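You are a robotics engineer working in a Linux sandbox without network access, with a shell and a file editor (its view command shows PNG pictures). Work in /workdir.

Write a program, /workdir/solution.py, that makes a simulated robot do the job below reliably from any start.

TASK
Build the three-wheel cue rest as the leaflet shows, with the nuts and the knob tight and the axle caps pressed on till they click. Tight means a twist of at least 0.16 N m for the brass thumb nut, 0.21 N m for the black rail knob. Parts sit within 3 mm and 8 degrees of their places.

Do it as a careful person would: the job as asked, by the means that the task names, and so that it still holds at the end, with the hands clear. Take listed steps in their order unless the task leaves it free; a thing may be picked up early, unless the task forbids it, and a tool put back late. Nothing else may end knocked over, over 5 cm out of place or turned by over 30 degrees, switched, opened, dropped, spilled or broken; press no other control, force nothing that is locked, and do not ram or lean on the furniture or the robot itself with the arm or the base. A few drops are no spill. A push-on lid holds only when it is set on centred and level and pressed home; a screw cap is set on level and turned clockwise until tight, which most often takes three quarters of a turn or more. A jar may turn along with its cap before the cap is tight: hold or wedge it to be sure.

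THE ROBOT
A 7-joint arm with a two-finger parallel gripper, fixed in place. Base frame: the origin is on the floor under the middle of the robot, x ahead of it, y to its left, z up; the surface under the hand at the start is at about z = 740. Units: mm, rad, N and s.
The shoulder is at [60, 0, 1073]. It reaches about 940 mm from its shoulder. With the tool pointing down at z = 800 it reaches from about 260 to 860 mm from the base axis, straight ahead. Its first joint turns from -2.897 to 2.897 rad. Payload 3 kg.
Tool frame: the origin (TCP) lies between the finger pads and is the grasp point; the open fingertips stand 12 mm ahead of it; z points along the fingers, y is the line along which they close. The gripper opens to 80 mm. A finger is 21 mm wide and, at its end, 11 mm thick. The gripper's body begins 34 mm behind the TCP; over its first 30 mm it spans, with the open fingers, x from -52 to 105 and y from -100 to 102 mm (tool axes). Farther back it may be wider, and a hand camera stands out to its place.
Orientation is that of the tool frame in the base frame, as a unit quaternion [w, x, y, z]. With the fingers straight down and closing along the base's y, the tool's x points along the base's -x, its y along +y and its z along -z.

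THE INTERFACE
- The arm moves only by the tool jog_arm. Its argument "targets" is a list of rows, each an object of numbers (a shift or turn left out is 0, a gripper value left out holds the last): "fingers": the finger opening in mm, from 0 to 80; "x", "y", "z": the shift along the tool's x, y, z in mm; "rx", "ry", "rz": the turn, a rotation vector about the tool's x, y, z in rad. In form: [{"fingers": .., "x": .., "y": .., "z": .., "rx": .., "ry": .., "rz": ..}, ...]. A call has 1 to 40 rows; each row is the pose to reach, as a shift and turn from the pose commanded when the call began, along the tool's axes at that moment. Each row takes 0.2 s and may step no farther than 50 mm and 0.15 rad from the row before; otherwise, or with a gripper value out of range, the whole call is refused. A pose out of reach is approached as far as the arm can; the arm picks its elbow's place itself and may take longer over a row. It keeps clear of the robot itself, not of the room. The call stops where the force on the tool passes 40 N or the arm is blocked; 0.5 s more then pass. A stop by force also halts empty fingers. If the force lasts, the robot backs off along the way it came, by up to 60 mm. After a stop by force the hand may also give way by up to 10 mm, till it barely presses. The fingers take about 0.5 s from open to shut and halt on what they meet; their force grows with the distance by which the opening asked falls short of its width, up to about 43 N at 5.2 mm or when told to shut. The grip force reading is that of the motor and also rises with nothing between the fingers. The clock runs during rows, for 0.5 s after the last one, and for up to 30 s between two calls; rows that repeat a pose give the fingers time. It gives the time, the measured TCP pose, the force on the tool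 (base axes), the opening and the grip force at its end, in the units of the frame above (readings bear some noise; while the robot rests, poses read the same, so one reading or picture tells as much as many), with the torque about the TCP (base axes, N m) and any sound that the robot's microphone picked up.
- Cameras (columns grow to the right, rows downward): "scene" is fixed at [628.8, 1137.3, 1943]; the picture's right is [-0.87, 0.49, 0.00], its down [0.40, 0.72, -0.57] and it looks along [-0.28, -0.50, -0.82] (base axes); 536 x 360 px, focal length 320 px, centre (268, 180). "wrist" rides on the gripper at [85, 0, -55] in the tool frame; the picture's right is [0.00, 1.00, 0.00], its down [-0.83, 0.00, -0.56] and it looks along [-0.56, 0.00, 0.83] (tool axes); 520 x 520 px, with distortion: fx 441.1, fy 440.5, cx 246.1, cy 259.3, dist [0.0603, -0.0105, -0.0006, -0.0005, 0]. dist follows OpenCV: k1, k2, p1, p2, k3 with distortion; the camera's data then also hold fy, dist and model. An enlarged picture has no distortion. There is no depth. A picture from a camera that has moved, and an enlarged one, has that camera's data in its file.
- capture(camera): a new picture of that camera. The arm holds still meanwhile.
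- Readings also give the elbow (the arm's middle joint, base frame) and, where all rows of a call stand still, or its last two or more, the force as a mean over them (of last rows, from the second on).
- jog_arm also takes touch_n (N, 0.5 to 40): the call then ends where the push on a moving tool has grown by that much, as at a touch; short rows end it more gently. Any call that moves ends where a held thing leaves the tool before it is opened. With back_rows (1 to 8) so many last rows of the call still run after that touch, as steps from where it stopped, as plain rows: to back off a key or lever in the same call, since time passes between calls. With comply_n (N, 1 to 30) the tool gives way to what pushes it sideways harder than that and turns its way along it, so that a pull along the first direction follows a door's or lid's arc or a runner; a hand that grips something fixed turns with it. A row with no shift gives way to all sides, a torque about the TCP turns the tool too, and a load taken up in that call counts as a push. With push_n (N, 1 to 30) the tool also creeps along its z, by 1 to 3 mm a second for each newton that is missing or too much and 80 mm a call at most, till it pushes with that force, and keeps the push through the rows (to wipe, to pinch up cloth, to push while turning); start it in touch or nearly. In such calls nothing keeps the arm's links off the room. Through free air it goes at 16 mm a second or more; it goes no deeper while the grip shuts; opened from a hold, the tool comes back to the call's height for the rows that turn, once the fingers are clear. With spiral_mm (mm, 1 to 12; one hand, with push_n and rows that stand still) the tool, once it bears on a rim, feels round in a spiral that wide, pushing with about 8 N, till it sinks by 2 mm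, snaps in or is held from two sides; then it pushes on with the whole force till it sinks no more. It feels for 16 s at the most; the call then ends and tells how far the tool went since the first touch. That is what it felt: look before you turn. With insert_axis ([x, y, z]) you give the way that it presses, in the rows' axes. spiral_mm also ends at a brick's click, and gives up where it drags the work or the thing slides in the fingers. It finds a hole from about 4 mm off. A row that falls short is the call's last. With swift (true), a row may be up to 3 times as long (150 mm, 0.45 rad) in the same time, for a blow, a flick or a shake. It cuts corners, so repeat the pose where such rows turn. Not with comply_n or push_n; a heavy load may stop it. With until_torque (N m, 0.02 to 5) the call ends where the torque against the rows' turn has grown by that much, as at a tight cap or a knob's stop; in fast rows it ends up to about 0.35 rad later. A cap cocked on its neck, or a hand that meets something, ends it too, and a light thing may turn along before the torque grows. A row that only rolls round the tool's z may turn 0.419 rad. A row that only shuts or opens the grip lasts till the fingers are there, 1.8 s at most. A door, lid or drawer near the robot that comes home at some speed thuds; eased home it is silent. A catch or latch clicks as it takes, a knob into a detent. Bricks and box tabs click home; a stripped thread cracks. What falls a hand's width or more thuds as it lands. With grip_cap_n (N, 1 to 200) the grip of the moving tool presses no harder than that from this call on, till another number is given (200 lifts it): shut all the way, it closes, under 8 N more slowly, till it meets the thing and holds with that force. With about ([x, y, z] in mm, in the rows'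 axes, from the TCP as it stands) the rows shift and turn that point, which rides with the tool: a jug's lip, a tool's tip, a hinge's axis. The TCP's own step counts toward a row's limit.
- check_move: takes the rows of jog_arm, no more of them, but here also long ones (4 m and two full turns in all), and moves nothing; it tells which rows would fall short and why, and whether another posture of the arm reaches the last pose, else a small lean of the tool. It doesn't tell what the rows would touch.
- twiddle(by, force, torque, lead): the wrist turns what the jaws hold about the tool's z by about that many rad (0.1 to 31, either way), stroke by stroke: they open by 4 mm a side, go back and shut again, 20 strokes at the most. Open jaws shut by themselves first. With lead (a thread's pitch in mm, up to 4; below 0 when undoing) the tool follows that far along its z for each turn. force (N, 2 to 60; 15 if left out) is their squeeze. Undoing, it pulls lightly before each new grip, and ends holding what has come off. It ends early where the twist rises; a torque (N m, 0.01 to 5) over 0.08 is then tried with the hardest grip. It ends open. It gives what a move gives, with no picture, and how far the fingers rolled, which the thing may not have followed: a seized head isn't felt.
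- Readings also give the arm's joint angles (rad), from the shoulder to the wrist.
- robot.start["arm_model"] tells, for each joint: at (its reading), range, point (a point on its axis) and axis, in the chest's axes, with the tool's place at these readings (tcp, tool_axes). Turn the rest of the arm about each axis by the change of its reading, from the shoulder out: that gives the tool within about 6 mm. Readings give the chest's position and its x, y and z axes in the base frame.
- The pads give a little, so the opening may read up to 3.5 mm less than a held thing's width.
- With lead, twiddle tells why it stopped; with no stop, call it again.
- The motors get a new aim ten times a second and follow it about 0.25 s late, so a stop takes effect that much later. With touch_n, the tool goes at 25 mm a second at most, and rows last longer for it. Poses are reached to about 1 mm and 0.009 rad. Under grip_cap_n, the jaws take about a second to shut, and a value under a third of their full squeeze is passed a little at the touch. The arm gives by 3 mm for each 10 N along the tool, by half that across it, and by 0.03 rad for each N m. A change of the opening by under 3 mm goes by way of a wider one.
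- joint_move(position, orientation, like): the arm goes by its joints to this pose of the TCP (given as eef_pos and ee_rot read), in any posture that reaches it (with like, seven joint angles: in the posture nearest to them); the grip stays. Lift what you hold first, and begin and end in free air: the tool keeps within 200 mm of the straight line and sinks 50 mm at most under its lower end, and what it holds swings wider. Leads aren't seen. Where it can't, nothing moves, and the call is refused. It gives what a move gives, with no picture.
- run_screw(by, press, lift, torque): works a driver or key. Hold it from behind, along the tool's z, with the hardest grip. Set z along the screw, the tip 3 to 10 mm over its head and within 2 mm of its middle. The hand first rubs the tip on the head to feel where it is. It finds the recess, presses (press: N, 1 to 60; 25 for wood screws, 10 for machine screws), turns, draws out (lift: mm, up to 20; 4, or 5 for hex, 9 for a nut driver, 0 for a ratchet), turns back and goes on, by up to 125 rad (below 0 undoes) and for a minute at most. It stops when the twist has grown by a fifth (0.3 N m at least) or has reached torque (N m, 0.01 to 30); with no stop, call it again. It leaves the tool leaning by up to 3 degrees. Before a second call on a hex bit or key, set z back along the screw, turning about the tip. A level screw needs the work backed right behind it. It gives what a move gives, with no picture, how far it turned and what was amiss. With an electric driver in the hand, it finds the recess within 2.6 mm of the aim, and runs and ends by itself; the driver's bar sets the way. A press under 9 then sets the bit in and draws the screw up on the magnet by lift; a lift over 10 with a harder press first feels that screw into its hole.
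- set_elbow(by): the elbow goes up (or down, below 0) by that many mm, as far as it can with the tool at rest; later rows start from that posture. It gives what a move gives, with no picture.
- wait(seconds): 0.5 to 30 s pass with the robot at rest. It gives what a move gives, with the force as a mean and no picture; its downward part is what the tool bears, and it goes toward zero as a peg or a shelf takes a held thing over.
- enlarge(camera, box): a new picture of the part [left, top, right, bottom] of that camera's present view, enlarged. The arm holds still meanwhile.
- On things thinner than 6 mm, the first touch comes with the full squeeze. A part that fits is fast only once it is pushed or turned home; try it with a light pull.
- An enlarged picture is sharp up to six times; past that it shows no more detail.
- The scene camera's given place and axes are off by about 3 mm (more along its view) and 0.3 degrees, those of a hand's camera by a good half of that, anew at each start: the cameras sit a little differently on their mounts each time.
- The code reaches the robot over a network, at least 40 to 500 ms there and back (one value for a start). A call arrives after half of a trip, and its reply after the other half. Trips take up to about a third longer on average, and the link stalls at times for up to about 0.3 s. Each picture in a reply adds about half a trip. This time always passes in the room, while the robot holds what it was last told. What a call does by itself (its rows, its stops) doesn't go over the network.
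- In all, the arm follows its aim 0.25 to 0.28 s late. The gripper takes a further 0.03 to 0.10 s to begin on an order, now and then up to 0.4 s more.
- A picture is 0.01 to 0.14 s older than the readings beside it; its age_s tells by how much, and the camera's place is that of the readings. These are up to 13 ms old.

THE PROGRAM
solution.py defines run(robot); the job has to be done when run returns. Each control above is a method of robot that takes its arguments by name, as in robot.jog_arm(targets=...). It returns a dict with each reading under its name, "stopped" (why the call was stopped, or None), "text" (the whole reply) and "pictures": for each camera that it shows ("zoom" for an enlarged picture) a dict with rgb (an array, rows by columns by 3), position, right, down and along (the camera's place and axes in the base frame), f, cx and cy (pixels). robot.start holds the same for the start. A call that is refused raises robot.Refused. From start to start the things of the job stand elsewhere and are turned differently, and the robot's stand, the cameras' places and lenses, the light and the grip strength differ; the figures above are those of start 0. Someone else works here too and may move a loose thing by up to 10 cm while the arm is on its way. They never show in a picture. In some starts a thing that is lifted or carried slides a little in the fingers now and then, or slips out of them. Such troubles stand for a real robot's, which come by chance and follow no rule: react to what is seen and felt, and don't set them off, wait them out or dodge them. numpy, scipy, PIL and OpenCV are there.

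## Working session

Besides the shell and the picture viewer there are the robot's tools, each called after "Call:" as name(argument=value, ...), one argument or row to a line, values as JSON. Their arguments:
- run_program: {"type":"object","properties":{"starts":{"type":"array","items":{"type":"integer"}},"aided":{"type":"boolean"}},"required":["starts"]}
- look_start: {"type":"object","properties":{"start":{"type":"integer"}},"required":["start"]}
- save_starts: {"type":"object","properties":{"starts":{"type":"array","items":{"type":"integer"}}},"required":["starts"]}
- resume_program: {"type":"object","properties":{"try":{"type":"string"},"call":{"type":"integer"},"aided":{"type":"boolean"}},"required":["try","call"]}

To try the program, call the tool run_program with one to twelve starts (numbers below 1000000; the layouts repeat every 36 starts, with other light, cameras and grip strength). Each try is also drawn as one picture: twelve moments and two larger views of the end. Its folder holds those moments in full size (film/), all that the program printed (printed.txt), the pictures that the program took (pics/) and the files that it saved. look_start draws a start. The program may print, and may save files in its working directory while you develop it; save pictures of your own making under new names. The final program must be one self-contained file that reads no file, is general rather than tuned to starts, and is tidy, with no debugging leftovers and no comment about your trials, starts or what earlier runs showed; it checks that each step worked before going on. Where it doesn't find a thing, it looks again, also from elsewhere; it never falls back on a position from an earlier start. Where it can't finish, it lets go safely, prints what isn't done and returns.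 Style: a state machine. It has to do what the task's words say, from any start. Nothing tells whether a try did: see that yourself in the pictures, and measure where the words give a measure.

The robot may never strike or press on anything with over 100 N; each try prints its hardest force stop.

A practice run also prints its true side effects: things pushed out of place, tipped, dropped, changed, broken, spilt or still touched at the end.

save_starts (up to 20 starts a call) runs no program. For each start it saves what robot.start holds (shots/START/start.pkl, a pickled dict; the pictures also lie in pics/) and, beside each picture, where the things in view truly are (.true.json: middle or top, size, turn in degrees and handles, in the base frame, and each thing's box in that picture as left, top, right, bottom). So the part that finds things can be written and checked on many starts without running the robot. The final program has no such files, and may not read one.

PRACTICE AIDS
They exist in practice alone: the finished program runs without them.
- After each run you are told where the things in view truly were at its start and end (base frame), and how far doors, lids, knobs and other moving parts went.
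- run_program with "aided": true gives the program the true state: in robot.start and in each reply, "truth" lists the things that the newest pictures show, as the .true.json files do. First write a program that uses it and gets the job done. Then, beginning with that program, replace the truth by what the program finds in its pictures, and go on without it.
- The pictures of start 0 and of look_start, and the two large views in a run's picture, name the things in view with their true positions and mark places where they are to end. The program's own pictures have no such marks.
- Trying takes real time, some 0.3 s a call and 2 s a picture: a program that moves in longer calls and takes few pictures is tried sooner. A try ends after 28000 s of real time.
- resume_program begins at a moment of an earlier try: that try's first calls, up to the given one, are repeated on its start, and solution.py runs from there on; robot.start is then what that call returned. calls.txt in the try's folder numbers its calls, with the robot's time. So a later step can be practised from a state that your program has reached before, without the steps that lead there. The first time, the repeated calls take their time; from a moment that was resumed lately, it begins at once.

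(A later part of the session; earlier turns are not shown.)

View /workdir/tmp/a.png

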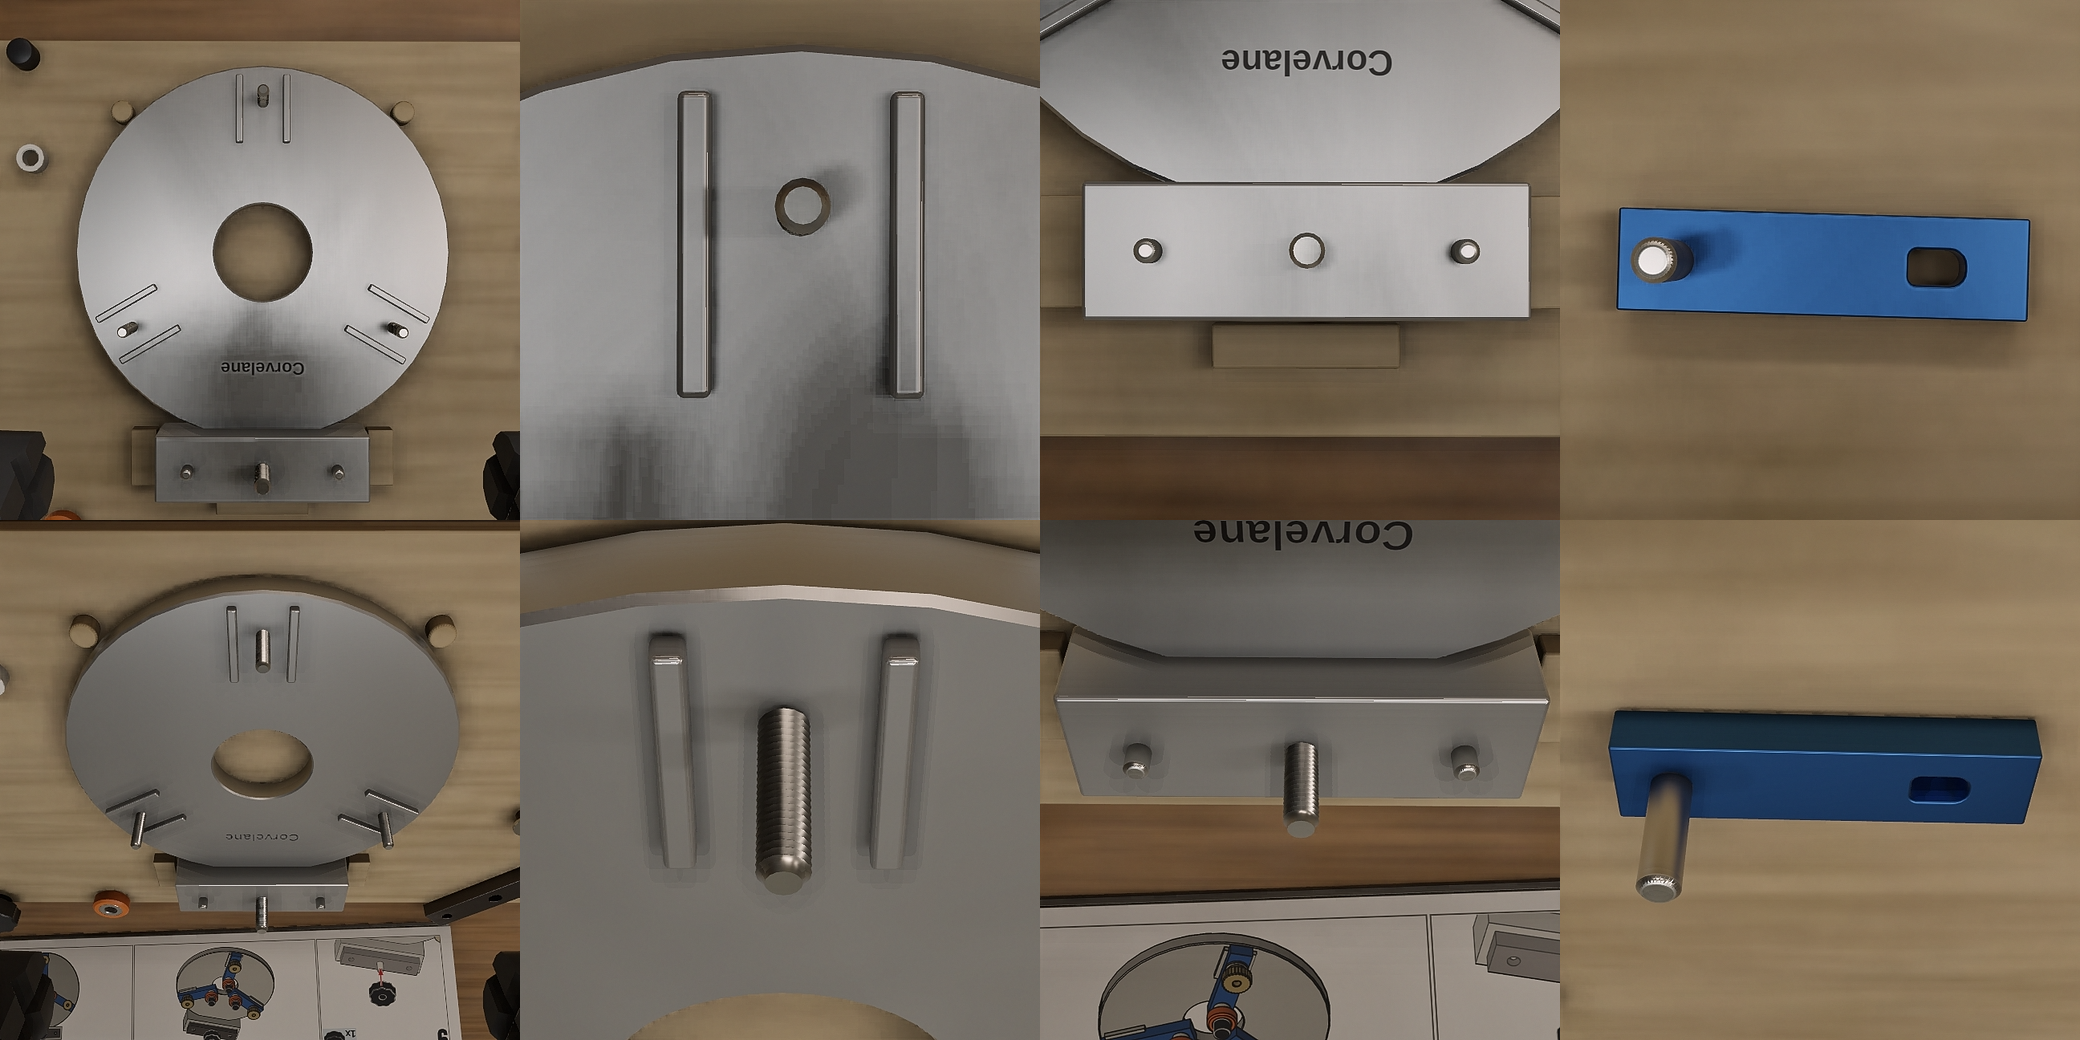

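View /workdir/tmp/b.png

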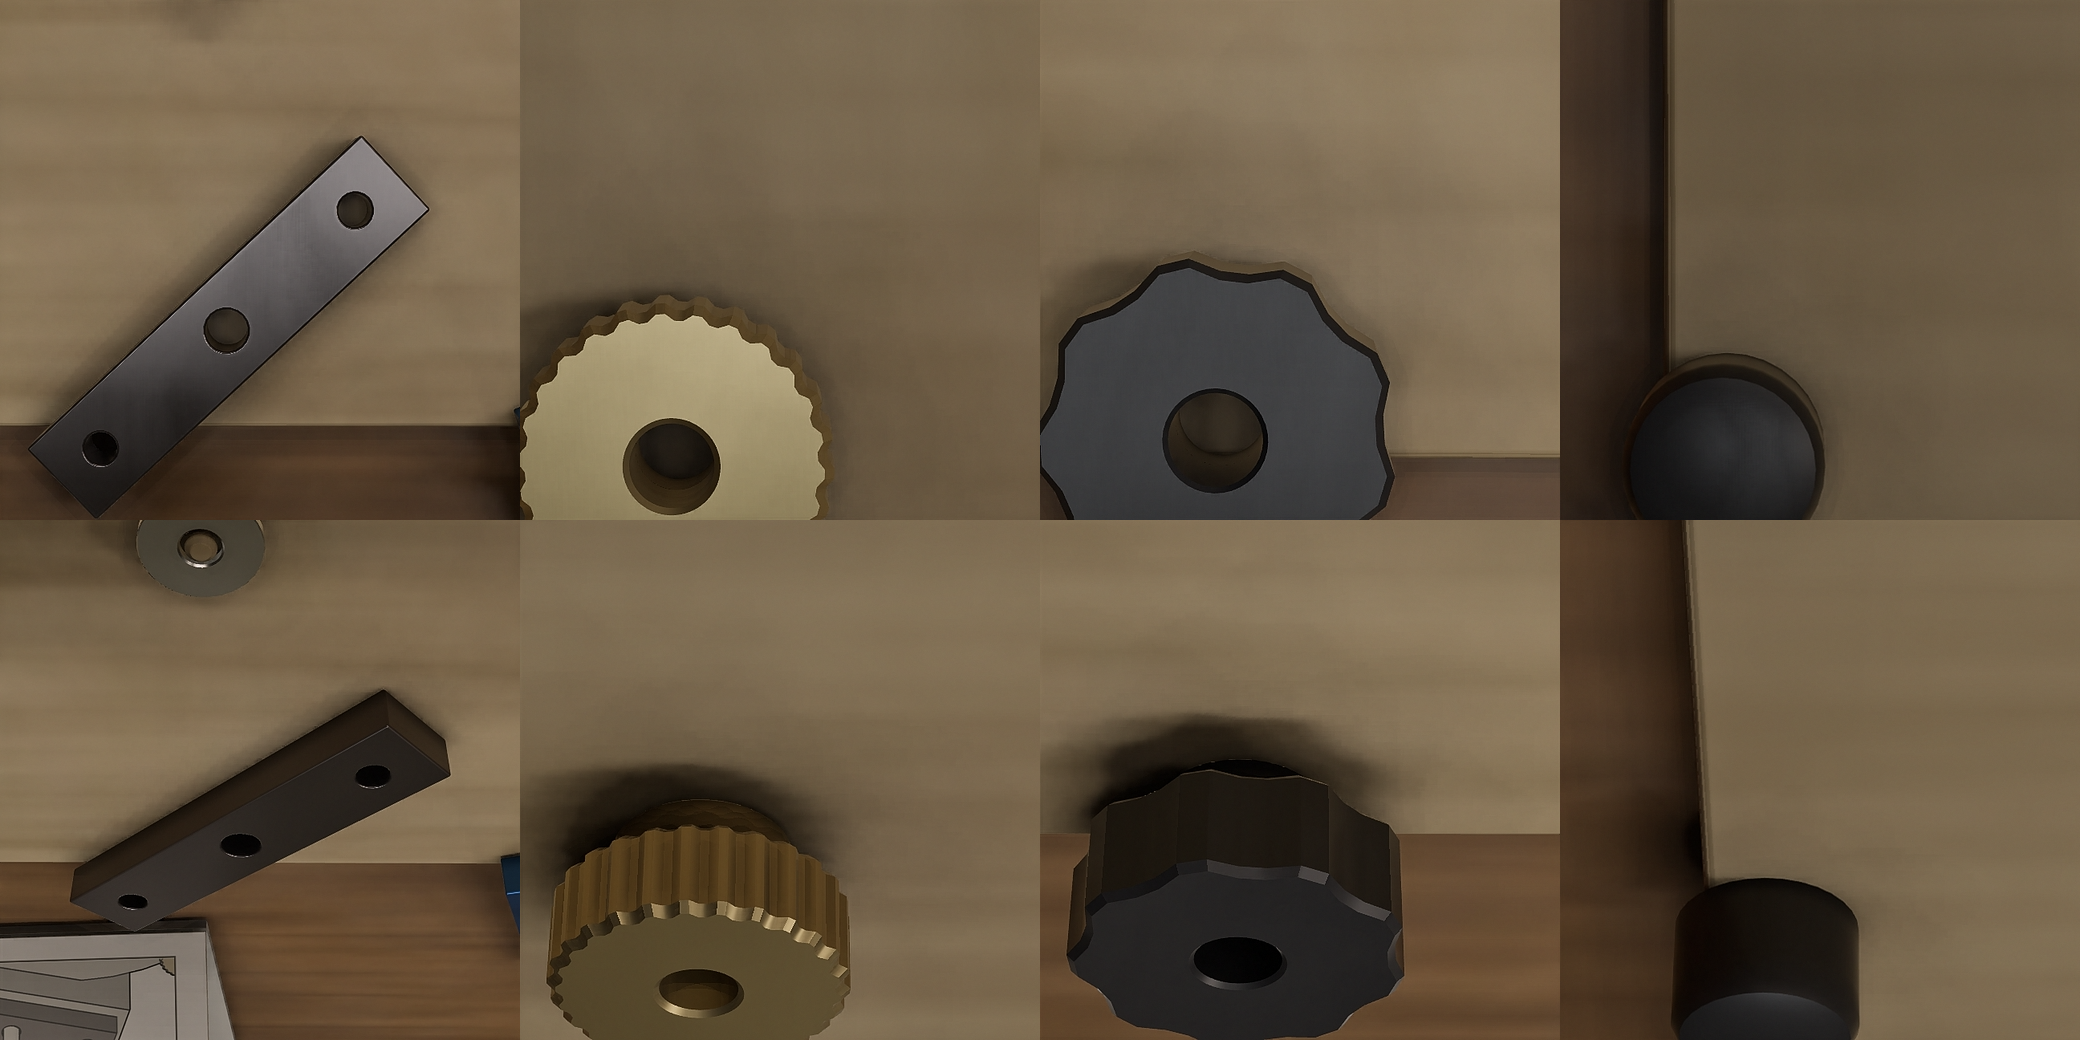

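View /workdir/tmp/c.png

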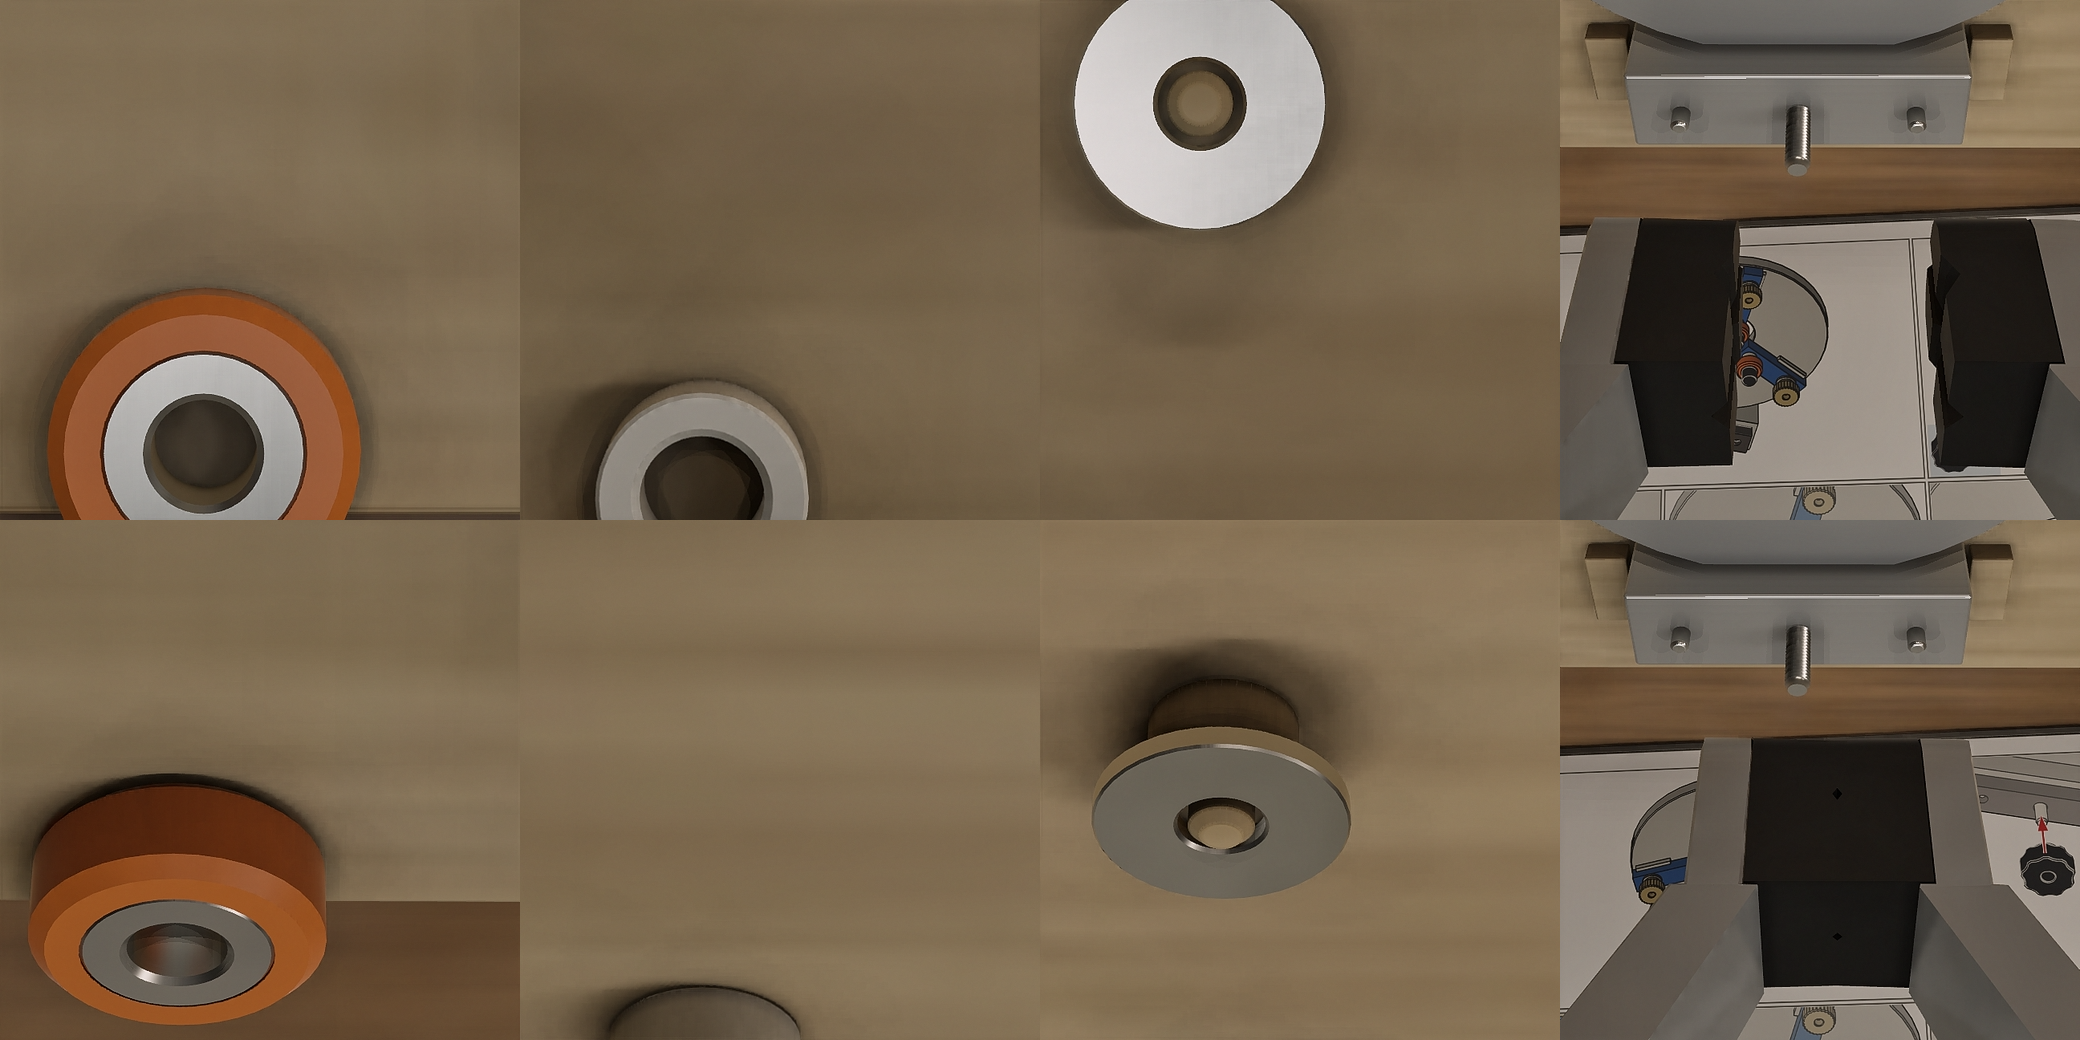

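```bash
cd /workdir; cat > tmp/t1.py <<'E'
import pickle,numpy as np
from scipy.spatial.transform import Rotation as Rot
np.set_printoptions(precision=4,suppress=True,linewidth=150)
for s in range(20):
    d=pickle.load(open(f'shots/{s}/start.pkl','rb')); w=d['pictures']['wrist']
    am=d['arm_model']; Rt=np.array(am['tool_axes']).T
    Rc=np.array([w['right'],w['down'],w['along']]).T
    print(s,Rt.T@(w['position']-np.array(d['eef_pos'])),(Rt.T@Rc)[:,2],(Rt.T@Rc)[:,0],w['f'],w['fy'],w['cx'],w['cy'],w['dist'][:2],np.array(am['tcp'])+d['chest position']-np.array(d['eef_pos']),am['point'][0],d['chest position'])
E
python3 tmp/t1.py
cp tmp/base0.py solution.py; cat >> solution.py <<'E'
def run(robot):
    np.set_printoptions(precision=3,suppress=True,linewidth=150)
    import time
    o=robot.start
    def st(o,t): print(t,o['clock'],o['eef_pos'],o['ee_rot'],o['wrist_force'],o['joint angles'],o['stopped'],time.time()%1000)
    st(o,'start')
    for i in range(3): st(robot.jog_arm(targets=[{'x':0}]),'zero')
    for i in range(6): st(robot.jog_arm(targets=[{'x':0.3}]),'x.3')
    for i in range(6): st(robot.jog_arm(targets=[{'y':-0.3}]),'y-.3')
    for i in range(4): st(robot.jog_arm(targets=[{'z':0.3}]),'z.3')
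    for i in range(4):
        sg=(-1)**i
        st(robot.jog_arm(targets=[{'x':-sg*40*k,'z':sg*20*k} for k in (1,2,3)]),'big')
        st(robot.wait(seconds=0.5),'wait')
        st(robot.wait(seconds=1),'wait')
    for i in range(4):
        sg=(-1)**i
        st(robot.jog_arm(targets=[{'rz':sg*.4*k} for k in (1,2,3)]),'roll')
        st(robot.wait(seconds=0.5),'wait')
    print(robot.check_move(targets=[{'x':-300,'z':200},{'x':-500,'z':250}]))
    st(robot.wait(seconds=20),'wait')
    o=robot.enlarge(camera='wrist',box=[0,0,520,520]); print(o.keys(),{k:(v if k!='rgb' else v.shape) for k,v in o['pictures']['zoom'].items()},time.time()%1000)
    o=robot.enlarge(camera='wrist',box=[100,100,140,120]); print(o['text'],{k:(v if k!='rgb' else v.shape) for k,v in o['pictures']['zoom'].items()},time.time()%1000)
E
```

```text
0 [ 85.      -0.5555 -55.6005] [-0.5618 -0.0023  0.8273] [-0.0024  1.      0.001 ] 441.1 440.5 246.1 259.3 [ 0.0603 -0.0105] [-0.1 -0.   0.1] [60.0, 0.0, 0.0] [0.0, 0.1, 1073.1]
1 [ 85.1056  -0.3885 -55.5914] [-0.5627 -0.0003  0.8266] [-0.0005  1.      0.0002] 441.1 440.5 246.1 259.3 [ 0.0603 -0.0105] [-0.2 -0.2  0.1] [60.0, 0.0, 0.0] [-0.1, 0.0, 1073.0]
2 [ 85.4     -0.0483 -55.5   ] [-0.5623  0.0009  0.8269] [0.0018 1.     0.0002] 441.1 440.5 246.1 259.3 [ 0.0603 -0.0105] [-0.4  0.4  0.1] [60.0, 0.0, 0.0] [-0.2, 0.1, 1073.1]
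3 [ 85.4889   0.1141 -55.3171] [-0.5612 -0.0001  0.8277] [0.0002 1.     0.0002] 441.1 440.5 246.1 259.3 [ 0.0603 -0.0105] [ 0.   0.2 -0.1] [60.0, 0.0, 0.0] [-0.0, 0.1, 1073.0]
4 [ 84.6057   0.3746 -55.4915] [-0.5622 -0.0013  0.827 ] [-0.0004  1.      0.0013] 441.1 440.5 246.1 259.3 [ 0.0603 -0.0105] [0.1 0.3 0.1] [60.0, 0.0, 0.0] [0.0, 0.1, 1073.1]
5 [ 84.5945   0.1915 -55.3085] [-0.5616 -0.0012  0.8275] [-0.0003  1.      0.0014] 441.1 440.5 246.1 259.3 [ 0.0603 -0.0105] [ 0.2  0.1 -0. ] [60.0, 0.0, 0.0] [0.1, -0.0, 1073.1]
6 [ 84.6054   0.4169 -55.1915] [-0.563  -0.      0.8265] [0.0002 1.     0.0003] 441.1 440.5 246.1 259.3 [ 0.0603 -0.0105] [ 0.   0.2 -0.2] [60.0, 0.0, 0.0] [-0.0, -0.0, 1072.9]
7 [ 85.3334  -0.1466 -55.5489] [-0.5635  0.0013  0.8261] [ 0.0003  1.     -0.0015] 441.1 440.5 246.1 259.3 [ 0.0603 -0.0105] [ 0.2 -0.  -0.1] [60.0, 0.0, 0.0] [-0.0, -0.1, 1072.9]
8 [ 85.3055   0.403  -55.4915] [-0.5621  0.0004  0.8271] [ 0.0004  1.     -0.0002] 441.1 440.5 246.1 259.3 [ 0.0603 -0.0105] [ 0.1 -0.1  0.2] [60.0, 0.0, 0.0] [-0.1, -0.1, 1073.1]
9 [ 85.8056  -0.2025 -55.4914] [-0.5607  0.0011  0.828 ] [ 0.      1.     -0.0014] 441.1 440.5 246.1 259.3 [ 0.0603 -0.0105] [-0.2  0.  -0.1] [60.0, 0.0, 0.0] [-0.1, 0.1, 1073.0]
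10 [ 85.5112  -0.2855 -55.5828] [-0.5635 -0.0008  0.8261] [-0.0005  1.      0.0006] 441.1 440.5 246.1 259.3 [ 0.0603 -0.0105] [-0.2  0.1 -0.1] [60.0, 0.0, 0.0] [-0.1, 0.1, 1072.8]
11 [ 85.4055   0.2975 -55.3915] [-0.5636  0.0014  0.826 ] [ 0.0002  1.     -0.0015] 441.1 440.5 246.1 259.3 [ 0.0603 -0.0105] [-0.  0.  0.] [60.0, 0.0, 0.0] [-0.1, 0.1, 1073.0]
12 [ 85.2223  -0.4607 -55.5661] [-0.5617 -0.0009  0.8274] [0.0009 1.     0.0018] 441.1 440.5 246.1 259.3 [ 0.0603 -0.0105] [ 0.1  0.1 -0.2] [60.0, 0.0, 0.0] [0.0, 0.1, 1072.9]
13 [ 85.0504  -0.6047 -55.6243] [-0.5642 -0.0011  0.8256] [0.0008 1.     0.0019] 441.1 440.5 246.1 259.3 [ 0.0603 -0.0105] [-0.2 -0.1  0. ] [60.0, 0.0, 0.0] [-0.1, -0.1, 1073.0]
14 [ 84.7945  -0.3915 -55.8085] [-0.563   0.0012  0.8265] [ 0.0004  1.     -0.0012] 441.1 440.5 246.1 259.3 [ 0.0603 -0.0105] [0.  0.1 0.1] [60.0, 0.0, 0.0] [0.0, 0.2, 1073.0]
15 [ 85.4945   0.1171 -55.1085] [-0.5627  0.0019  0.8267] [ 0.0011  1.     -0.0016] 441.1 440.5 246.1 259.3 [ 0.0603 -0.0105] [ 0.1  0.  -0. ] [60.0, 0.0, 0.0] [0.1, 0.1, 1073.1]
16 [ 84.7446   0.3279 -55.7321] [-0.5617  0.0009  0.8274] [0.0017 1.     0.0001] 441.1 440.5 246.1 259.3 [ 0.0603 -0.0105] [0.1 0.1 0.1] [60.0, 0.0, 0.0] [0.1, 0.1, 1072.9]
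17 [ 84.4944   0.0169 -55.6084] [-0.5618  0.0003  0.8273] [-0.0003  1.     -0.0006] 441.1 440.5 246.1 259.3 [ 0.0603 -0.0105] [-0.1 -0.3  0.2] [60.0, 0.0, 0.0] [-0.1, -0.1, 1073.1]
18 [ 84.8998  -0.534  -55.7   ] [-0.5609 -0.0007  0.8278] [-0.0001  1.      0.0006] 441.1 440.5 246.1 259.3 [ 0.0603 -0.0105] [0.  0.1 0.1] [60.0, 0.0, 0.0] [-0.1, -0.0, 1073.0]
19 [ 85.0003   0.6716 -55.5999] [-0.562   0.0005  0.8271] [ 0.0003  1.     -0.0005] 441.1 440.5 246.1 259.3 [ 0.0603 -0.0105] [-0.1  0.3 -0.2] [60.0, 0.0, 0.0] [-0.0, 0.1, 1072.8]
```

Call:
run_program(
  starts=[18,0,5,7],
  aided=true,
)

```text
start 18: the program ran to its end; ended at 68 s after 43 calls; force stops 0; side effects: none; picture: runs/006_start18/film.png
truly, at the start (base frame, mm): blue slide arm middle [472.0, 430.0, 766.0], turned 88.0 degrees; white nylon spacer middle [440.0, -212.0, 744.0], turned -25.0 degrees; blue slide arm middle [447.0, 533.0, 766.0], turned -14.0 degrees; white nylon spacer middle [492.0, -83.0, 753.0], turned -99.0 degrees; orange rest wheel middle [666.0, 80.0, 754.0], turned -180.0 degrees; blue slide arm middle [704.0, 443.0, 763.0], turned 21.0 degrees; white nylon spacer middle [460.0, 64.0, 753.0], turned -112.0 degrees; orange rest wheel middle [567.0, -197.0, 745.0], turned -46.0 degrees; rail clamp bar middle [649.0, 355.0, 754.0], turned -47.0 degrees; brass thumb nut middle [507.0, -234.0, 748.0], turned 5.0 degrees; brass thumb nut middle [619.0, -91.0, 756.0], turned -95.0 degrees; black axle cap middle [689.0, -83.0, 745.0], turned 177.0 degrees; black axle cap middle [589.0, -155.0, 754.0], turned -123.0 degrees; black rail knob middle [668.0, -4.0, 758.0], turned 28.0 degrees; cue rest frame middle [526.0, 190.0, 773.0], turned -90.0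 degrees; cue rest board middle [533.0, 190.0, 750.0], turned -90.0 degrees
truly, at the end (base frame, mm): blue slide arm middle [472.0, 430.0, 766.0], turned 88.0 degrees; white nylon spacer middle [440.0, -212.0, 744.0], turned -25.0 degrees; blue slide arm middle [447.0, 533.0, 766.0], turned -14.0 degrees; white nylon spacer middle [492.0, -83.0, 753.0], turned -99.0 degrees; orange rest wheel middle [666.0, 80.0, 754.0], turned -180.0 degrees; blue slide arm middle [704.0, 443.0, 763.0], turned 21.0 degrees; white nylon spacer middle [460.0, 64.0, 753.0], turned -112.0 degrees; orange rest wheel middle [567.0, -197.0, 745.0], turned -46.0 degrees; rail clamp bar middle [649.0, 355.0, 754.0], turned -47.0 degrees; brass thumb nut middle [507.0, -234.0, 748.0], turned 5.0 degrees; brass thumb nut middle [619.0, -91.0, 756.0], turned -95.0 degrees; black axle cap middle [689.0, -83.0, 745.0], turned 177.0 degrees; black axle cap middle [589.0, -155.0, 754.0], turned -123.0 degrees; black rail knob middle [668.0, -4.0, 758.0], turned 28.0 degrees; cue rest frame middle [526.0, 190.0, 773.0], turned -90.0 degrees; cue rest board middle [533.0, 190.0, 750.0], turned -90.0 degrees
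w': -180.0, 'tilt': 0, 'foot_top_z': [749.0, 759.0]}, {'name': 'blue slide arm', 'centre': [704.0, 443.0, 763.0], 'size': [80.0, 20.0, 35.0], 'yaw': 21.0, 'tilt': 7, 'foot_top_z': [740.0, 785.0]}, {'name': 'white nylon spacer', 'centre': [460.0, 64.0, 753.0], 'size': [14.0, 14.0, 8.0], 'yaw': -112.0, 'tilt': 0, 'foot_top_z': [749.0, 757.0]}, {'name': 'orange rest wheel', 'centre': [567.0, -197.0, 745.0], 'size': [25.0, 25.0, 10.0], 'yaw': -46.0, 'tilt': 0, 'foot_top_z': [740.0, 750.0]}, {'name': 'rail clamp bar', 'centre': [649.0, 355.0, 754.0], 'size': [100.0, 22.0, 10.0], 'yaw': -47.0, 'tilt': 0, 'foot_top_z': [749.0, 759.0]}, {'name': 'brass thumb nut', 'centre': [507.0, -234.0, 748.0], 'size': [25.0, 25.0, 15.0], 'yaw': 5.0, 'tilt': 0, 'foot_top_z': [740.0, 755.0]}, {'name': 'brass thumb nut', 'centre': [619.0, -91.0, 756.0], 'size': [25.0, 25.0, 15.0], 'yaw': -95.0, 'tilt': 0, 'foot_top_z': [749.0, 764.0]}, {'name': 'black axle cap', 'centre': [689.0, -83.0, 745.0], 'size': [15.0, 15.0, 11.0], 'yaw': 177.0, 'tilt': 0, 'foot_top_z': [740.0, 751.0]}, {'name': 'black axle cap', 'centre': [589.0, -155.0, 754.0], 'size': [15.0, 15.0, 11.0], 'yaw': -123.0, 'tilt': 0, 'foot_top_z': [749.0, 760.0]}, {'name': 'black rail knob', 'centre': [668.0, -4.0, 758.0], 'size': [33.0, 33.0, 19.0], 'yaw': 28.0, 'tilt': 0, 'foot_top_z': [749.0, 768.0]}, {'name': 'cue rest frame', 'centre': [526.0, 190.0, 773.0], 'size': [198.0, 227.0, 49.0], 'yaw': -90.0, 'tilt': 0, 'foot_top_z': [749.0, 798.0]}, {'name': 'cue rest board', 'centre': [533.0, 190.0, 750.0], 'size': [700.0, 280.0, 20.0], 'yaw': -90.0, 'tilt': 0, 'foot_top_z': [740.0, 760.0]}], 'pictures': {}}
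wait 66.8 [508.6, -42.6, 1090.9] [0.001, 0.001, 1.0, 0.002] [-0.7, -0.8, -0.1] [-0.052, -0.309, -0.04, 2.351, -0.01, 1.096, -0.084] None 288.52295875549316
dict_keys(['stopped', 'text', '1.02 times; it has an f, cx and cy of its own', 'truth', 'pictures']) {'position': array([ 423.4,  -43.1, 1146.3]), 'right': array([0.002, 1.   , 0.002]), 'down': array([ 0.827, -0.002,  0.563]), 'along': array([ 0.563,  0.001, -0.827]), 'f': 448.8, 'cx': 246.3, 'cy': 258.9, 'age_s': 0.093, 'rgb': (520, 520, 3)} 289.3948669433594
13.20 times; it has an f, cx and cy of its own {'position': array([ 423.4,  -43.1, 1146.3]), 'right': array([0.002, 1.   , 0.002]), 'down': array([ 0.827, -0.002,  0.563]), 'along': array([ 0.563,  0.001, -0.827]), 'f': 5822.3, 'cx': 1904.3, 'cy': 2209.1, 'age_s': 0.097, 'rgb': (520, 520, 3)} 289.83357667922974

start 0: the program ran to its end; ended at 60 s after 43 calls; force stops 0; side effects: none; picture: runs/006_start0/film.png
truly, at the start (base frame, mm): blue slide arm middle [813.0, -278.0, 757.0], turned -147.0 degrees; wide steel washer middle [562.0, -138.0, 758.0], turned -135.0 degrees; white nylon spacer middle [419.0, -441.0, 753.0], turned -141.0 degrees; blue slide arm middle [675.0, -124.0, 766.0], turned 71.0 degrees; wide steel washer middle [605.0, -180.0, 758.0], turned -135.0 degrees; blue slide arm middle [713.0, -241.0, 766.0], turned -116.0 degrees; wide steel washer middle [647.0, -223.0, 758.0], turned -135.0 degrees; white nylon spacer middle [566.0, -446.0, 753.0], turned 13.0 degrees; orange rest wheel middle [402.0, -401.0, 754.0], turned -7.0 degrees; rail clamp bar middle [643.0, -13.0, 754.0], turned 175.0 degrees; brass thumb nut middle [626.0, -424.0, 748.0], turned -50.0 degrees; black rail knob middle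 [306.0, -305.0, 753.0], turned 140.0 degrees; cue rest frame middle [506.0, -308.0, 773.0], turned -135.0 degrees; cue rest board middle [511.0, -313.0, 750.0], turned -135.0 degrees
truly, at the end (base frame, mm): blue slide arm middle [813.0, -278.0, 757.0], turned -147.0 degrees; wide steel washer middle [562.0, -138.0, 758.0], turned -135.0 degrees; white nylon spacer middle [419.0, -441.0, 753.0], turned -141.0 degrees; blue slide arm middle [675.0, -124.0, 766.0], turned 71.0 degrees; wide steel washer middle [605.0, -180.0, 758.0], turned -135.0 degrees; blue slide arm middle [713.0, -241.0, 766.0], turned -116.0 degrees; wide steel washer middle [647.0, -223.0, 758.0], turned -135.0 degrees; white nylon spacer middle [566.0, -446.0, 753.0], turned 13.0 degrees; orange rest wheel middle [402.0, -401.0, 754.0], turned -7.0 degrees; rail clamp bar middle [643.0, -13.0, 754.0], turned 175.0 degrees; brass thumb nut middle [626.0, -424.0, 748.0], turned -50.0 degrees; black rail knob middle [306.0, -305.0, 753.0], turned 140.0 degrees; cue rest frame middle [506.0, -308.0, 773.0], turned -135.0 degrees; cue rest board middle [511.0, -313.0, 750.0], turned -135.0 degrees
: 0, 'foot_top_z': [749.0, 757.0]}, {'name': 'blue slide arm', 'centre': [675.0, -124.0, 766.0], 'size': [80.0, 20.0, 35.0], 'yaw': 71.0, 'tilt': 0, 'foot_top_z': [749.0, 784.0]}, {'name': 'wide steel washer', 'centre': [605.0, -180.0, 758.0], 'size': [19.0, 19.0, 2.0], 'yaw': -135.0, 'tilt': 0, 'foot_top_z': [757.0, 759.0]}, {'name': 'blue slide arm', 'centre': [713.0, -241.0, 766.0], 'size': [80.0, 20.0, 35.0], 'yaw': -116.0, 'tilt': 0, 'foot_top_z': [749.0, 784.0]}, {'name': 'wide steel washer', 'centre': [647.0, -223.0, 758.0], 'size': [19.0, 19.0, 2.0], 'yaw': -135.0, 'tilt': 0, 'foot_top_z':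 [757.0, 759.0]}, {'name': 'white nylon spacer', 'centre': [566.0, -446.0, 753.0], 'size': [14.0, 14.0, 8.0], 'yaw': 13.0, 'tilt': 0, 'foot_top_z': [749.0, 757.0]}, {'name': 'orange rest wheel', 'centre': [402.0, -401.0, 754.0], 'size': [25.0, 25.0, 10.0], 'yaw': -7.0, 'tilt': 0, 'foot_top_z': [749.0, 759.0]}, {'name': 'rail clamp bar', 'centre': [643.0, -13.0, 754.0], 'size': [100.0, 22.0, 10.0], 'yaw': 175.0, 'tilt': 0, 'foot_top_z': [749.0, 759.0]}, {'name': 'brass thumb nut', 'centre': [626.0, -424.0, 748.0], 'size': [25.0, 25.0, 15.0], 'yaw': -50.0, 'tilt': 0, 'foot_top_z': [740.0, 755.0]}, {'name': 'black rail knob', 'centre': [306.0, -305.0, 753.0], 'size': [33.0, 33.0, 19.0], 'yaw': 140.0, 'tilt': 42, 'foot_top_z': [735.0, 771.0]}, {'name': 'cue rest frame', 'centre': [506.0, -308.0, 773.0], 'size': [198.0, 227.0, 49.0], 'yaw': -135.0, 'tilt': 0, 'foot_top_z': [749.0, 798.0]}, {'name': 'cue rest board', 'centre': [511.0, -313.0, 750.0], 'size': [700.0, 280.0, 20.0], 'yaw': -135.0, 'tilt': 0, 'foot_top_z': [740.0, 760.0]}], 'pictures': {}}
wait 59.9 [385.1, -256.1, 1053.4] [-0.001, -0.001, 1.0, 0.001] [-0.3, 0.0, 0.3] [0.286, -0.611, -0.88, 2.494, -0.511, 1.126, -0.257] None 286.75000047683716
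dict_keys(['stopped', 'text', '1.02 times; it has an f, cx and cy of its own', 'truth', 'pictures']) {'position': array([ 300.3, -256.8, 1109.1]), 'right': array([0.002, 1.   , 0.001]), 'down': array([ 0.829, -0.002,  0.56 ]), 'along': array([ 0.56 , -0.   , -0.829]), 'f': 448.8, 'cx': 246.3, 'cy': 258.9, 'age_s': 0.042, 'rgb': (520, 520, 3)} 287.7148060798645
13.20 times; it has an f, cx and cy of its own {'position': array([ 300.3, -256.8, 1109.1]), 'right': array([0.002, 1.   , 0.001]), 'down': array([ 0.829, -0.002,  0.56 ]), 'along': array([ 0.56 , -0.   , -0.829]), 'f': 5822.3, 'cx': 1904.3, 'cy': 2209.1, 'age_s': 0.042, 'rgb': (520, 520, 3)} 288.18785405158997

start 5: the program ran to its end; ended at 59 s after 43 calls; force stops 0; side effects: none; picture: runs/006_start5/film.png
truly, at the start (base frame, mm): blue slide arm middle [87.0, 675.0, 766.0], turned -9.0 degrees; white nylon spacer middle [567.0, 341.0, 753.0], turned -107.0 degrees; orange rest wheel middle [642.0, 410.0, 754.0], turned -113.0 degrees; blue slide arm middle [113.0, 835.0, 760.0], turned 38.0 degrees; orange rest wheel middle [450.0, 241.0, 752.0], turned 136.0 degrees; blue slide arm middle [288.0, 800.0, 766.0], turned 118.0 degrees; white nylon spacer middle [686.0, 378.0, 744.0], turned 147.0 degrees; orange rest wheel middle [412.0, 351.0, 754.0], turned 178.0 degrees; rail clamp bar middle [218.0, 791.0, 754.0], turned -56.0 degrees; brass thumb nut middle [682.0, 490.0, 748.0], turned 18.0 degrees; black axle cap middle [539.0, 199.0, 747.0], turned -21.0 degrees; brass thumb nut middle [577.0, 447.0, 756.0], turned 140.0 degrees; black axle cap middle [493.0, 192.0, 745.0], turned 118.0 degrees; black rail knob middle [240.0, 424.0, 749.0], turned 17.0 degrees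; cue rest frame middle [343.0, 541.0, 773.0], turned -45.0 degrees; cue rest board middle [349.0, 547.0, 750.0], turned -45.0 degrees
truly, at the end (base frame, mm): blue slide arm middle [87.0, 675.0, 766.0], turned -9.0 degrees; white nylon spacer middle [567.0, 341.0, 753.0], turned -107.0 degrees; orange rest wheel middle [642.0, 410.0, 754.0], turned -113.0 degrees; blue slide arm middle [113.0, 835.0, 760.0], turned 38.0 degrees; orange rest wheel middle [450.0, 241.0, 752.0], turned 136.0 degrees; blue slide arm middle [288.0, 800.0, 766.0], turned 118.0 degrees; white nylon spacer middle [686.0, 378.0, 744.0], turned 147.0 degrees; orange rest wheel middle [412.0, 351.0, 754.0], turned 178.0 degrees; rail clamp bar middle [218.0, 791.0, 754.0], turned -56.0 degrees; brass thumb nut middle [682.0, 490.0, 748.0], turned 18.0 degrees; black axle cap middle [539.0, 199.0, 747.0], turned -21.0 degrees; brass thumb nut middle [577.0, 447.0, 756.0], turned 140.0 degrees; black axle cap middle [493.0, 192.0, 745.0], turned 118.0 degrees; black rail knob middle [240.0, 424.0, 749.0], turned 17.0 degrees; cue rest frame middle [343.0, 541.0, 773.0], turned -45.0 degrees; cue rest board middle [349.0, 547.0, 750.0], turned -45.0 degrees
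], 'yaw': 136.0, 'tilt': 38, 'foot_top_z': [740.0, 764.0]}, {'name': 'blue slide arm', 'centre': [288.0, 800.0, 766.0], 'size': [80.0, 20.0, 35.0], 'yaw': 118.0, 'tilt': 0, 'foot_top_z': [749.0, 784.0]}, {'name': 'white nylon spacer', 'centre': [686.0, 378.0, 744.0], 'size': [14.0, 14.0, 8.0], 'yaw': 147.0, 'tilt': 0, 'foot_top_z': [740.0, 748.0]}, {'name': 'orange rest wheel', 'centre': [412.0, 351.0, 754.0], 'size': [25.0, 25.0, 10.0], 'yaw': 178.0, 'tilt': 0, 'foot_top_z': [749.0, 759.0]}, {'name': 'rail clamp bar', 'centre': [218.0, 791.0, 754.0], 'size': [100.0, 22.0, 10.0], 'yaw': -56.0, 'tilt': 0, 'foot_top_z': [749.0, 759.0]}, {'name': 'brass thumb nut', 'centre': [682.0, 490.0, 748.0], 'size': [25.0, 25.0, 15.0], 'yaw': 18.0, 'tilt': 0, 'foot_top_z': [740.0, 755.0]}, {'name': 'black axle cap', 'centre': [539.0, 199.0, 747.0], 'size': [15.0, 15.0, 11.0], 'yaw': -21.0, 'tilt': 90, 'foot_top_z': [739.0, 756.0]}, {'name': 'brass thumb nut', 'centre': [577.0, 447.0, 756.0], 'size': [25.0, 25.0, 15.0], 'yaw': 140.0, 'tilt': 0, 'foot_top_z': [749.0, 764.0]}, {'name': 'black axle cap', 'centre': [493.0, 192.0, 745.0], 'size': [15.0, 15.0, 11.0], 'yaw': 118.0, 'tilt': 0, 'foot_top_z': [740.0, 751.0]}, {'name': 'black rail knob', 'centre': [240.0, 424.0, 749.0], 'size': [33.0, 33.0, 19.0], 'yaw': 17.0, 'tilt': 0, 'foot_top_z': [740.0, 759.0]}, {'name': 'cue rest frame', 'centre': [343.0, 541.0, 773.0], 'size': [198.0, 227.0, 49.0], 'yaw': -45.0, 'tilt': 0, 'foot_top_z': [749.0, 798.0]}, {'name': 'cue rest board', 'centre': [349.0, 547.0, 750.0], 'size': [700.0, 280.0, 20.0], 'yaw': -45.0, 'tilt': 0, 'foot_top_z': [740.0, 760.0]}], 'pictures': {}}
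wait 59.0 [424.0, 231.6, 990.5] [0.001, 0.001, 1.0, 0.001] [0.3, 0.6, -0.1] [0.517, -0.237, 0.051, 2.56, 0.017, 0.815, 0.555] None 286.12087965011597
dict_keys(['stopped', 'text', '1.02 times; it has an f, cx and cy of its own', 'truth', 'pictures']) {'position': array([ 339.1,  231.8, 1046. ]), 'right': array([0.002, 1.   , 0.001]), 'down': array([ 0.826, -0.002,  0.564]), 'along': array([ 0.564, -0.   , -0.826]), 'f': 448.8, 'cx': 246.3, 'cy': 258.9, 'age_s': 0.019, 'rgb': (520, 520, 3)} 286.94632506370544
13.20 times; it has an f, cx and cy of its own {'position': array([ 339.1,  231.8, 1046. ]), 'right': array([0.002, 1.   , 0.001]), 'down': array([ 0.826, -0.002,  0.564]), 'along': array([ 0.564, -0.   , -0.826]), 'f': 5822.3, 'cx': 1904.3, 'cy': 2209.1, 'age_s': 0.042, 'rgb': (520, 520, 3)} 287.3811225891113

start 7: the program ran to its end; ended at 81 s after 43 calls; force stops 0; side effects: none; picture: runs/006_start7/film.png
truly, at the start (base frame, mm): blue slide arm middle [94.0, 645.0, 766.0], turned 122.0 degrees; wide steel washer middle [208.0, 562.0, 758.0], turned -45.0 degrees; orange rest wheel middle [594.0, 168.0, 745.0], turned -18.0 degrees; blue slide arm middle [216.0, 662.0, 766.0], turned -37.0 degrees; wide steel washer middle [251.0, 605.0, 758.0], turned -45.0 degrees; orange rest wheel middle [566.0, 372.0, 754.0], turned 13.0 degrees; blue slide arm middle [221.0, 742.0, 766.0], turned -20.0 degrees; wide steel washer middle [293.0, 647.0, 758.0], turned -45.0 degrees; white nylon spacer middle [621.0, 303.0, 753.0], turned -156.0 degrees; orange rest wheel middle [513.0, 610.0, 745.0], turned -142.0 degrees; rail clamp bar middle [322.0, 768.0, 754.0], turned 139.0 degrees; brass thumb nut middle [572.0, 312.0, 756.0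], turned -34.0 degrees; black axle cap middle [595.0, 259.0, 754.0], turned 137.0 degrees; brass thumb nut middle [428.0, 693.0, 748.0], turned 104.0 degrees; black axle cap middle [621.0, 390.0, 754.0], turned 41.0 degrees; brass thumb nut middle [485.0, 175.0, 748.0], turned -3.0 degrees
truly, at the end (base frame, mm): blue slide arm middle [94.0, 645.0, 766.0], turned 122.0 degrees; wide steel washer middle [208.0, 562.0, 758.0], turned -45.0 degrees; orange rest wheel middle [594.0, 168.0, 745.0], turned -18.0 degrees; blue slide arm middle [216.0, 662.0, 766.0], turned -37.0 degrees; wide steel washer middle [251.0, 605.0, 758.0], turned -45.0 degrees; orange rest wheel middle [566.0, 372.0, 754.0], turned 13.0 degrees; blue slide arm middle [221.0, 742.0, 766.0], turned -20.0 degrees; wide steel washer middle [293.0, 647.0, 758.0], turned -45.0 degrees; orange rest wheel middle [513.0, 610.0, 745.0], turned -142.0 degrees; rail clamp bar middle [322.0, 768.0, 754.0], turned 139.0 degrees; brass thumb nut middle [572.0, 312.0, 756.0], turned -34.0 degrees; brass thumb nut middle [428.0, 693.0, 748.0], turned 104.0 degrees; brass thumb nut middle [485.0, 175.0, 748.0], turned -3.0 degrees; black rail knob middle [561.0, 489.0, 758.0], turned -137.0 degrees
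'yaw': -45.0, 'tilt': 0, 'foot_top_z': [757.0, 759.0]}, {'name': 'orange rest wheel', 'centre': [566.0, 372.0, 754.0], 'size': [25.0, 25.0, 10.0], 'yaw': 13.0, 'tilt': 0, 'foot_top_z': [749.0, 759.0]}, {'name': 'blue slide arm', 'centre': [221.0, 742.0, 766.0], 'size': [80.0, 20.0, 35.0], 'yaw': -20.0, 'tilt': 0, 'foot_top_z': [749.0, 784.0]}, {'name': 'wide steel washer', 'centre': [293.0, 647.0, 758.0], 'size': [19.0, 19.0, 2.0], 'yaw': -45.0, 'tilt': 0, 'foot_top_z': [757.0, 759.0]}, {'name': 'white nylon spacer', 'centre': [621.0, 303.0, 753.0], 'size': [14.0, 14.0, 8.0], 'yaw': -156.0, 'tilt': 0, 'foot_top_z': [749.0, 757.0]}, {'name': 'orange rest wheel', 'centre': [513.0, 610.0, 745.0], 'size': [25.0, 25.0, 10.0], 'yaw': -142.0, 'tilt': 0, 'foot_top_z': [740.0, 750.0]}, {'name': 'rail clamp bar', 'centre': [322.0, 768.0, 754.0], 'size': [100.0, 22.0, 10.0], 'yaw': 139.0, 'tilt': 0, 'foot_top_z': [749.0, 759.0]}, {'name': 'brass thumb nut', 'centre': [572.0, 312.0, 756.0], 'size': [25.0, 25.0, 15.0], 'yaw': -34.0, 'tilt': 0, 'foot_top_z': [749.0, 764.0]}, {'name': 'black axle cap', 'centre': [595.0, 259.0, 754.0], 'size': [15.0, 15.0, 11.0], 'yaw': 137.0, 'tilt': 0, 'foot_top_z': [749.0, 760.0]}, {'name': 'brass thumb nut', 'centre': [428.0, 693.0, 748.0], 'size': [25.0, 25.0, 15.0], 'yaw': 104.0, 'tilt': 0, 'foot_top_z': [740.0, 755.0]}, {'name': 'black axle cap', 'centre': [621.0, 390.0, 754.0], 'size': [15.0, 15.0, 11.0], 'yaw': 41.0, 'tilt': 0, 'foot_top_z': [749.0, 760.0]}, {'name': 'brass thumb nut', 'centre': [485.0, 175.0, 748.0], 'size': [25.0, 25.0, 15.0], 'yaw': -3.0, 'tilt': 0, 'foot_top_z': [740.0, 755.0]}], 'pictures': {}}
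wait 79.5 [-54.0, 481.4, 1034.8] [-0.002, -0.326, 0.945, 0.001] [0.7, -0.5, -0.3] [0.794, -0.211, 0.979, 2.3, 0.218, 0.969, 0.974] None 291.9320025444031
dict_keys(['stopped', 'text', '1.02 times; it has an f, cx and cy of its own', 'truth', 'pictures']) {'position': array([-121.2,  428.7, 1090.3]), 'right': array([-0.617,  0.787,  0.004]), 'down': array([0.652, 0.509, 0.562]), 'along': array([ 0.44 ,  0.35 , -0.827]), 'f': 448.8, 'cx': 246.3, 'cy': 258.9, 'age_s': 0.136, 'rgb': (520, 520, 3)} 292.80759739875793
13.20 times; it has an f, cx and cy of its own {'position': array([-121.2,  428.7, 1090.3]), 'right': array([-0.617,  0.787,  0.004]), 'down': array([0.652, 0.509, 0.562]), 'along': array([ 0.44 ,  0.35 , -0.827]), 'f': 5822.3, 'cx': 1904.3, 'cy': 2209.1, 'age_s': 0.127, 'rgb': (520, 520, 3)} 293.417870759964
```

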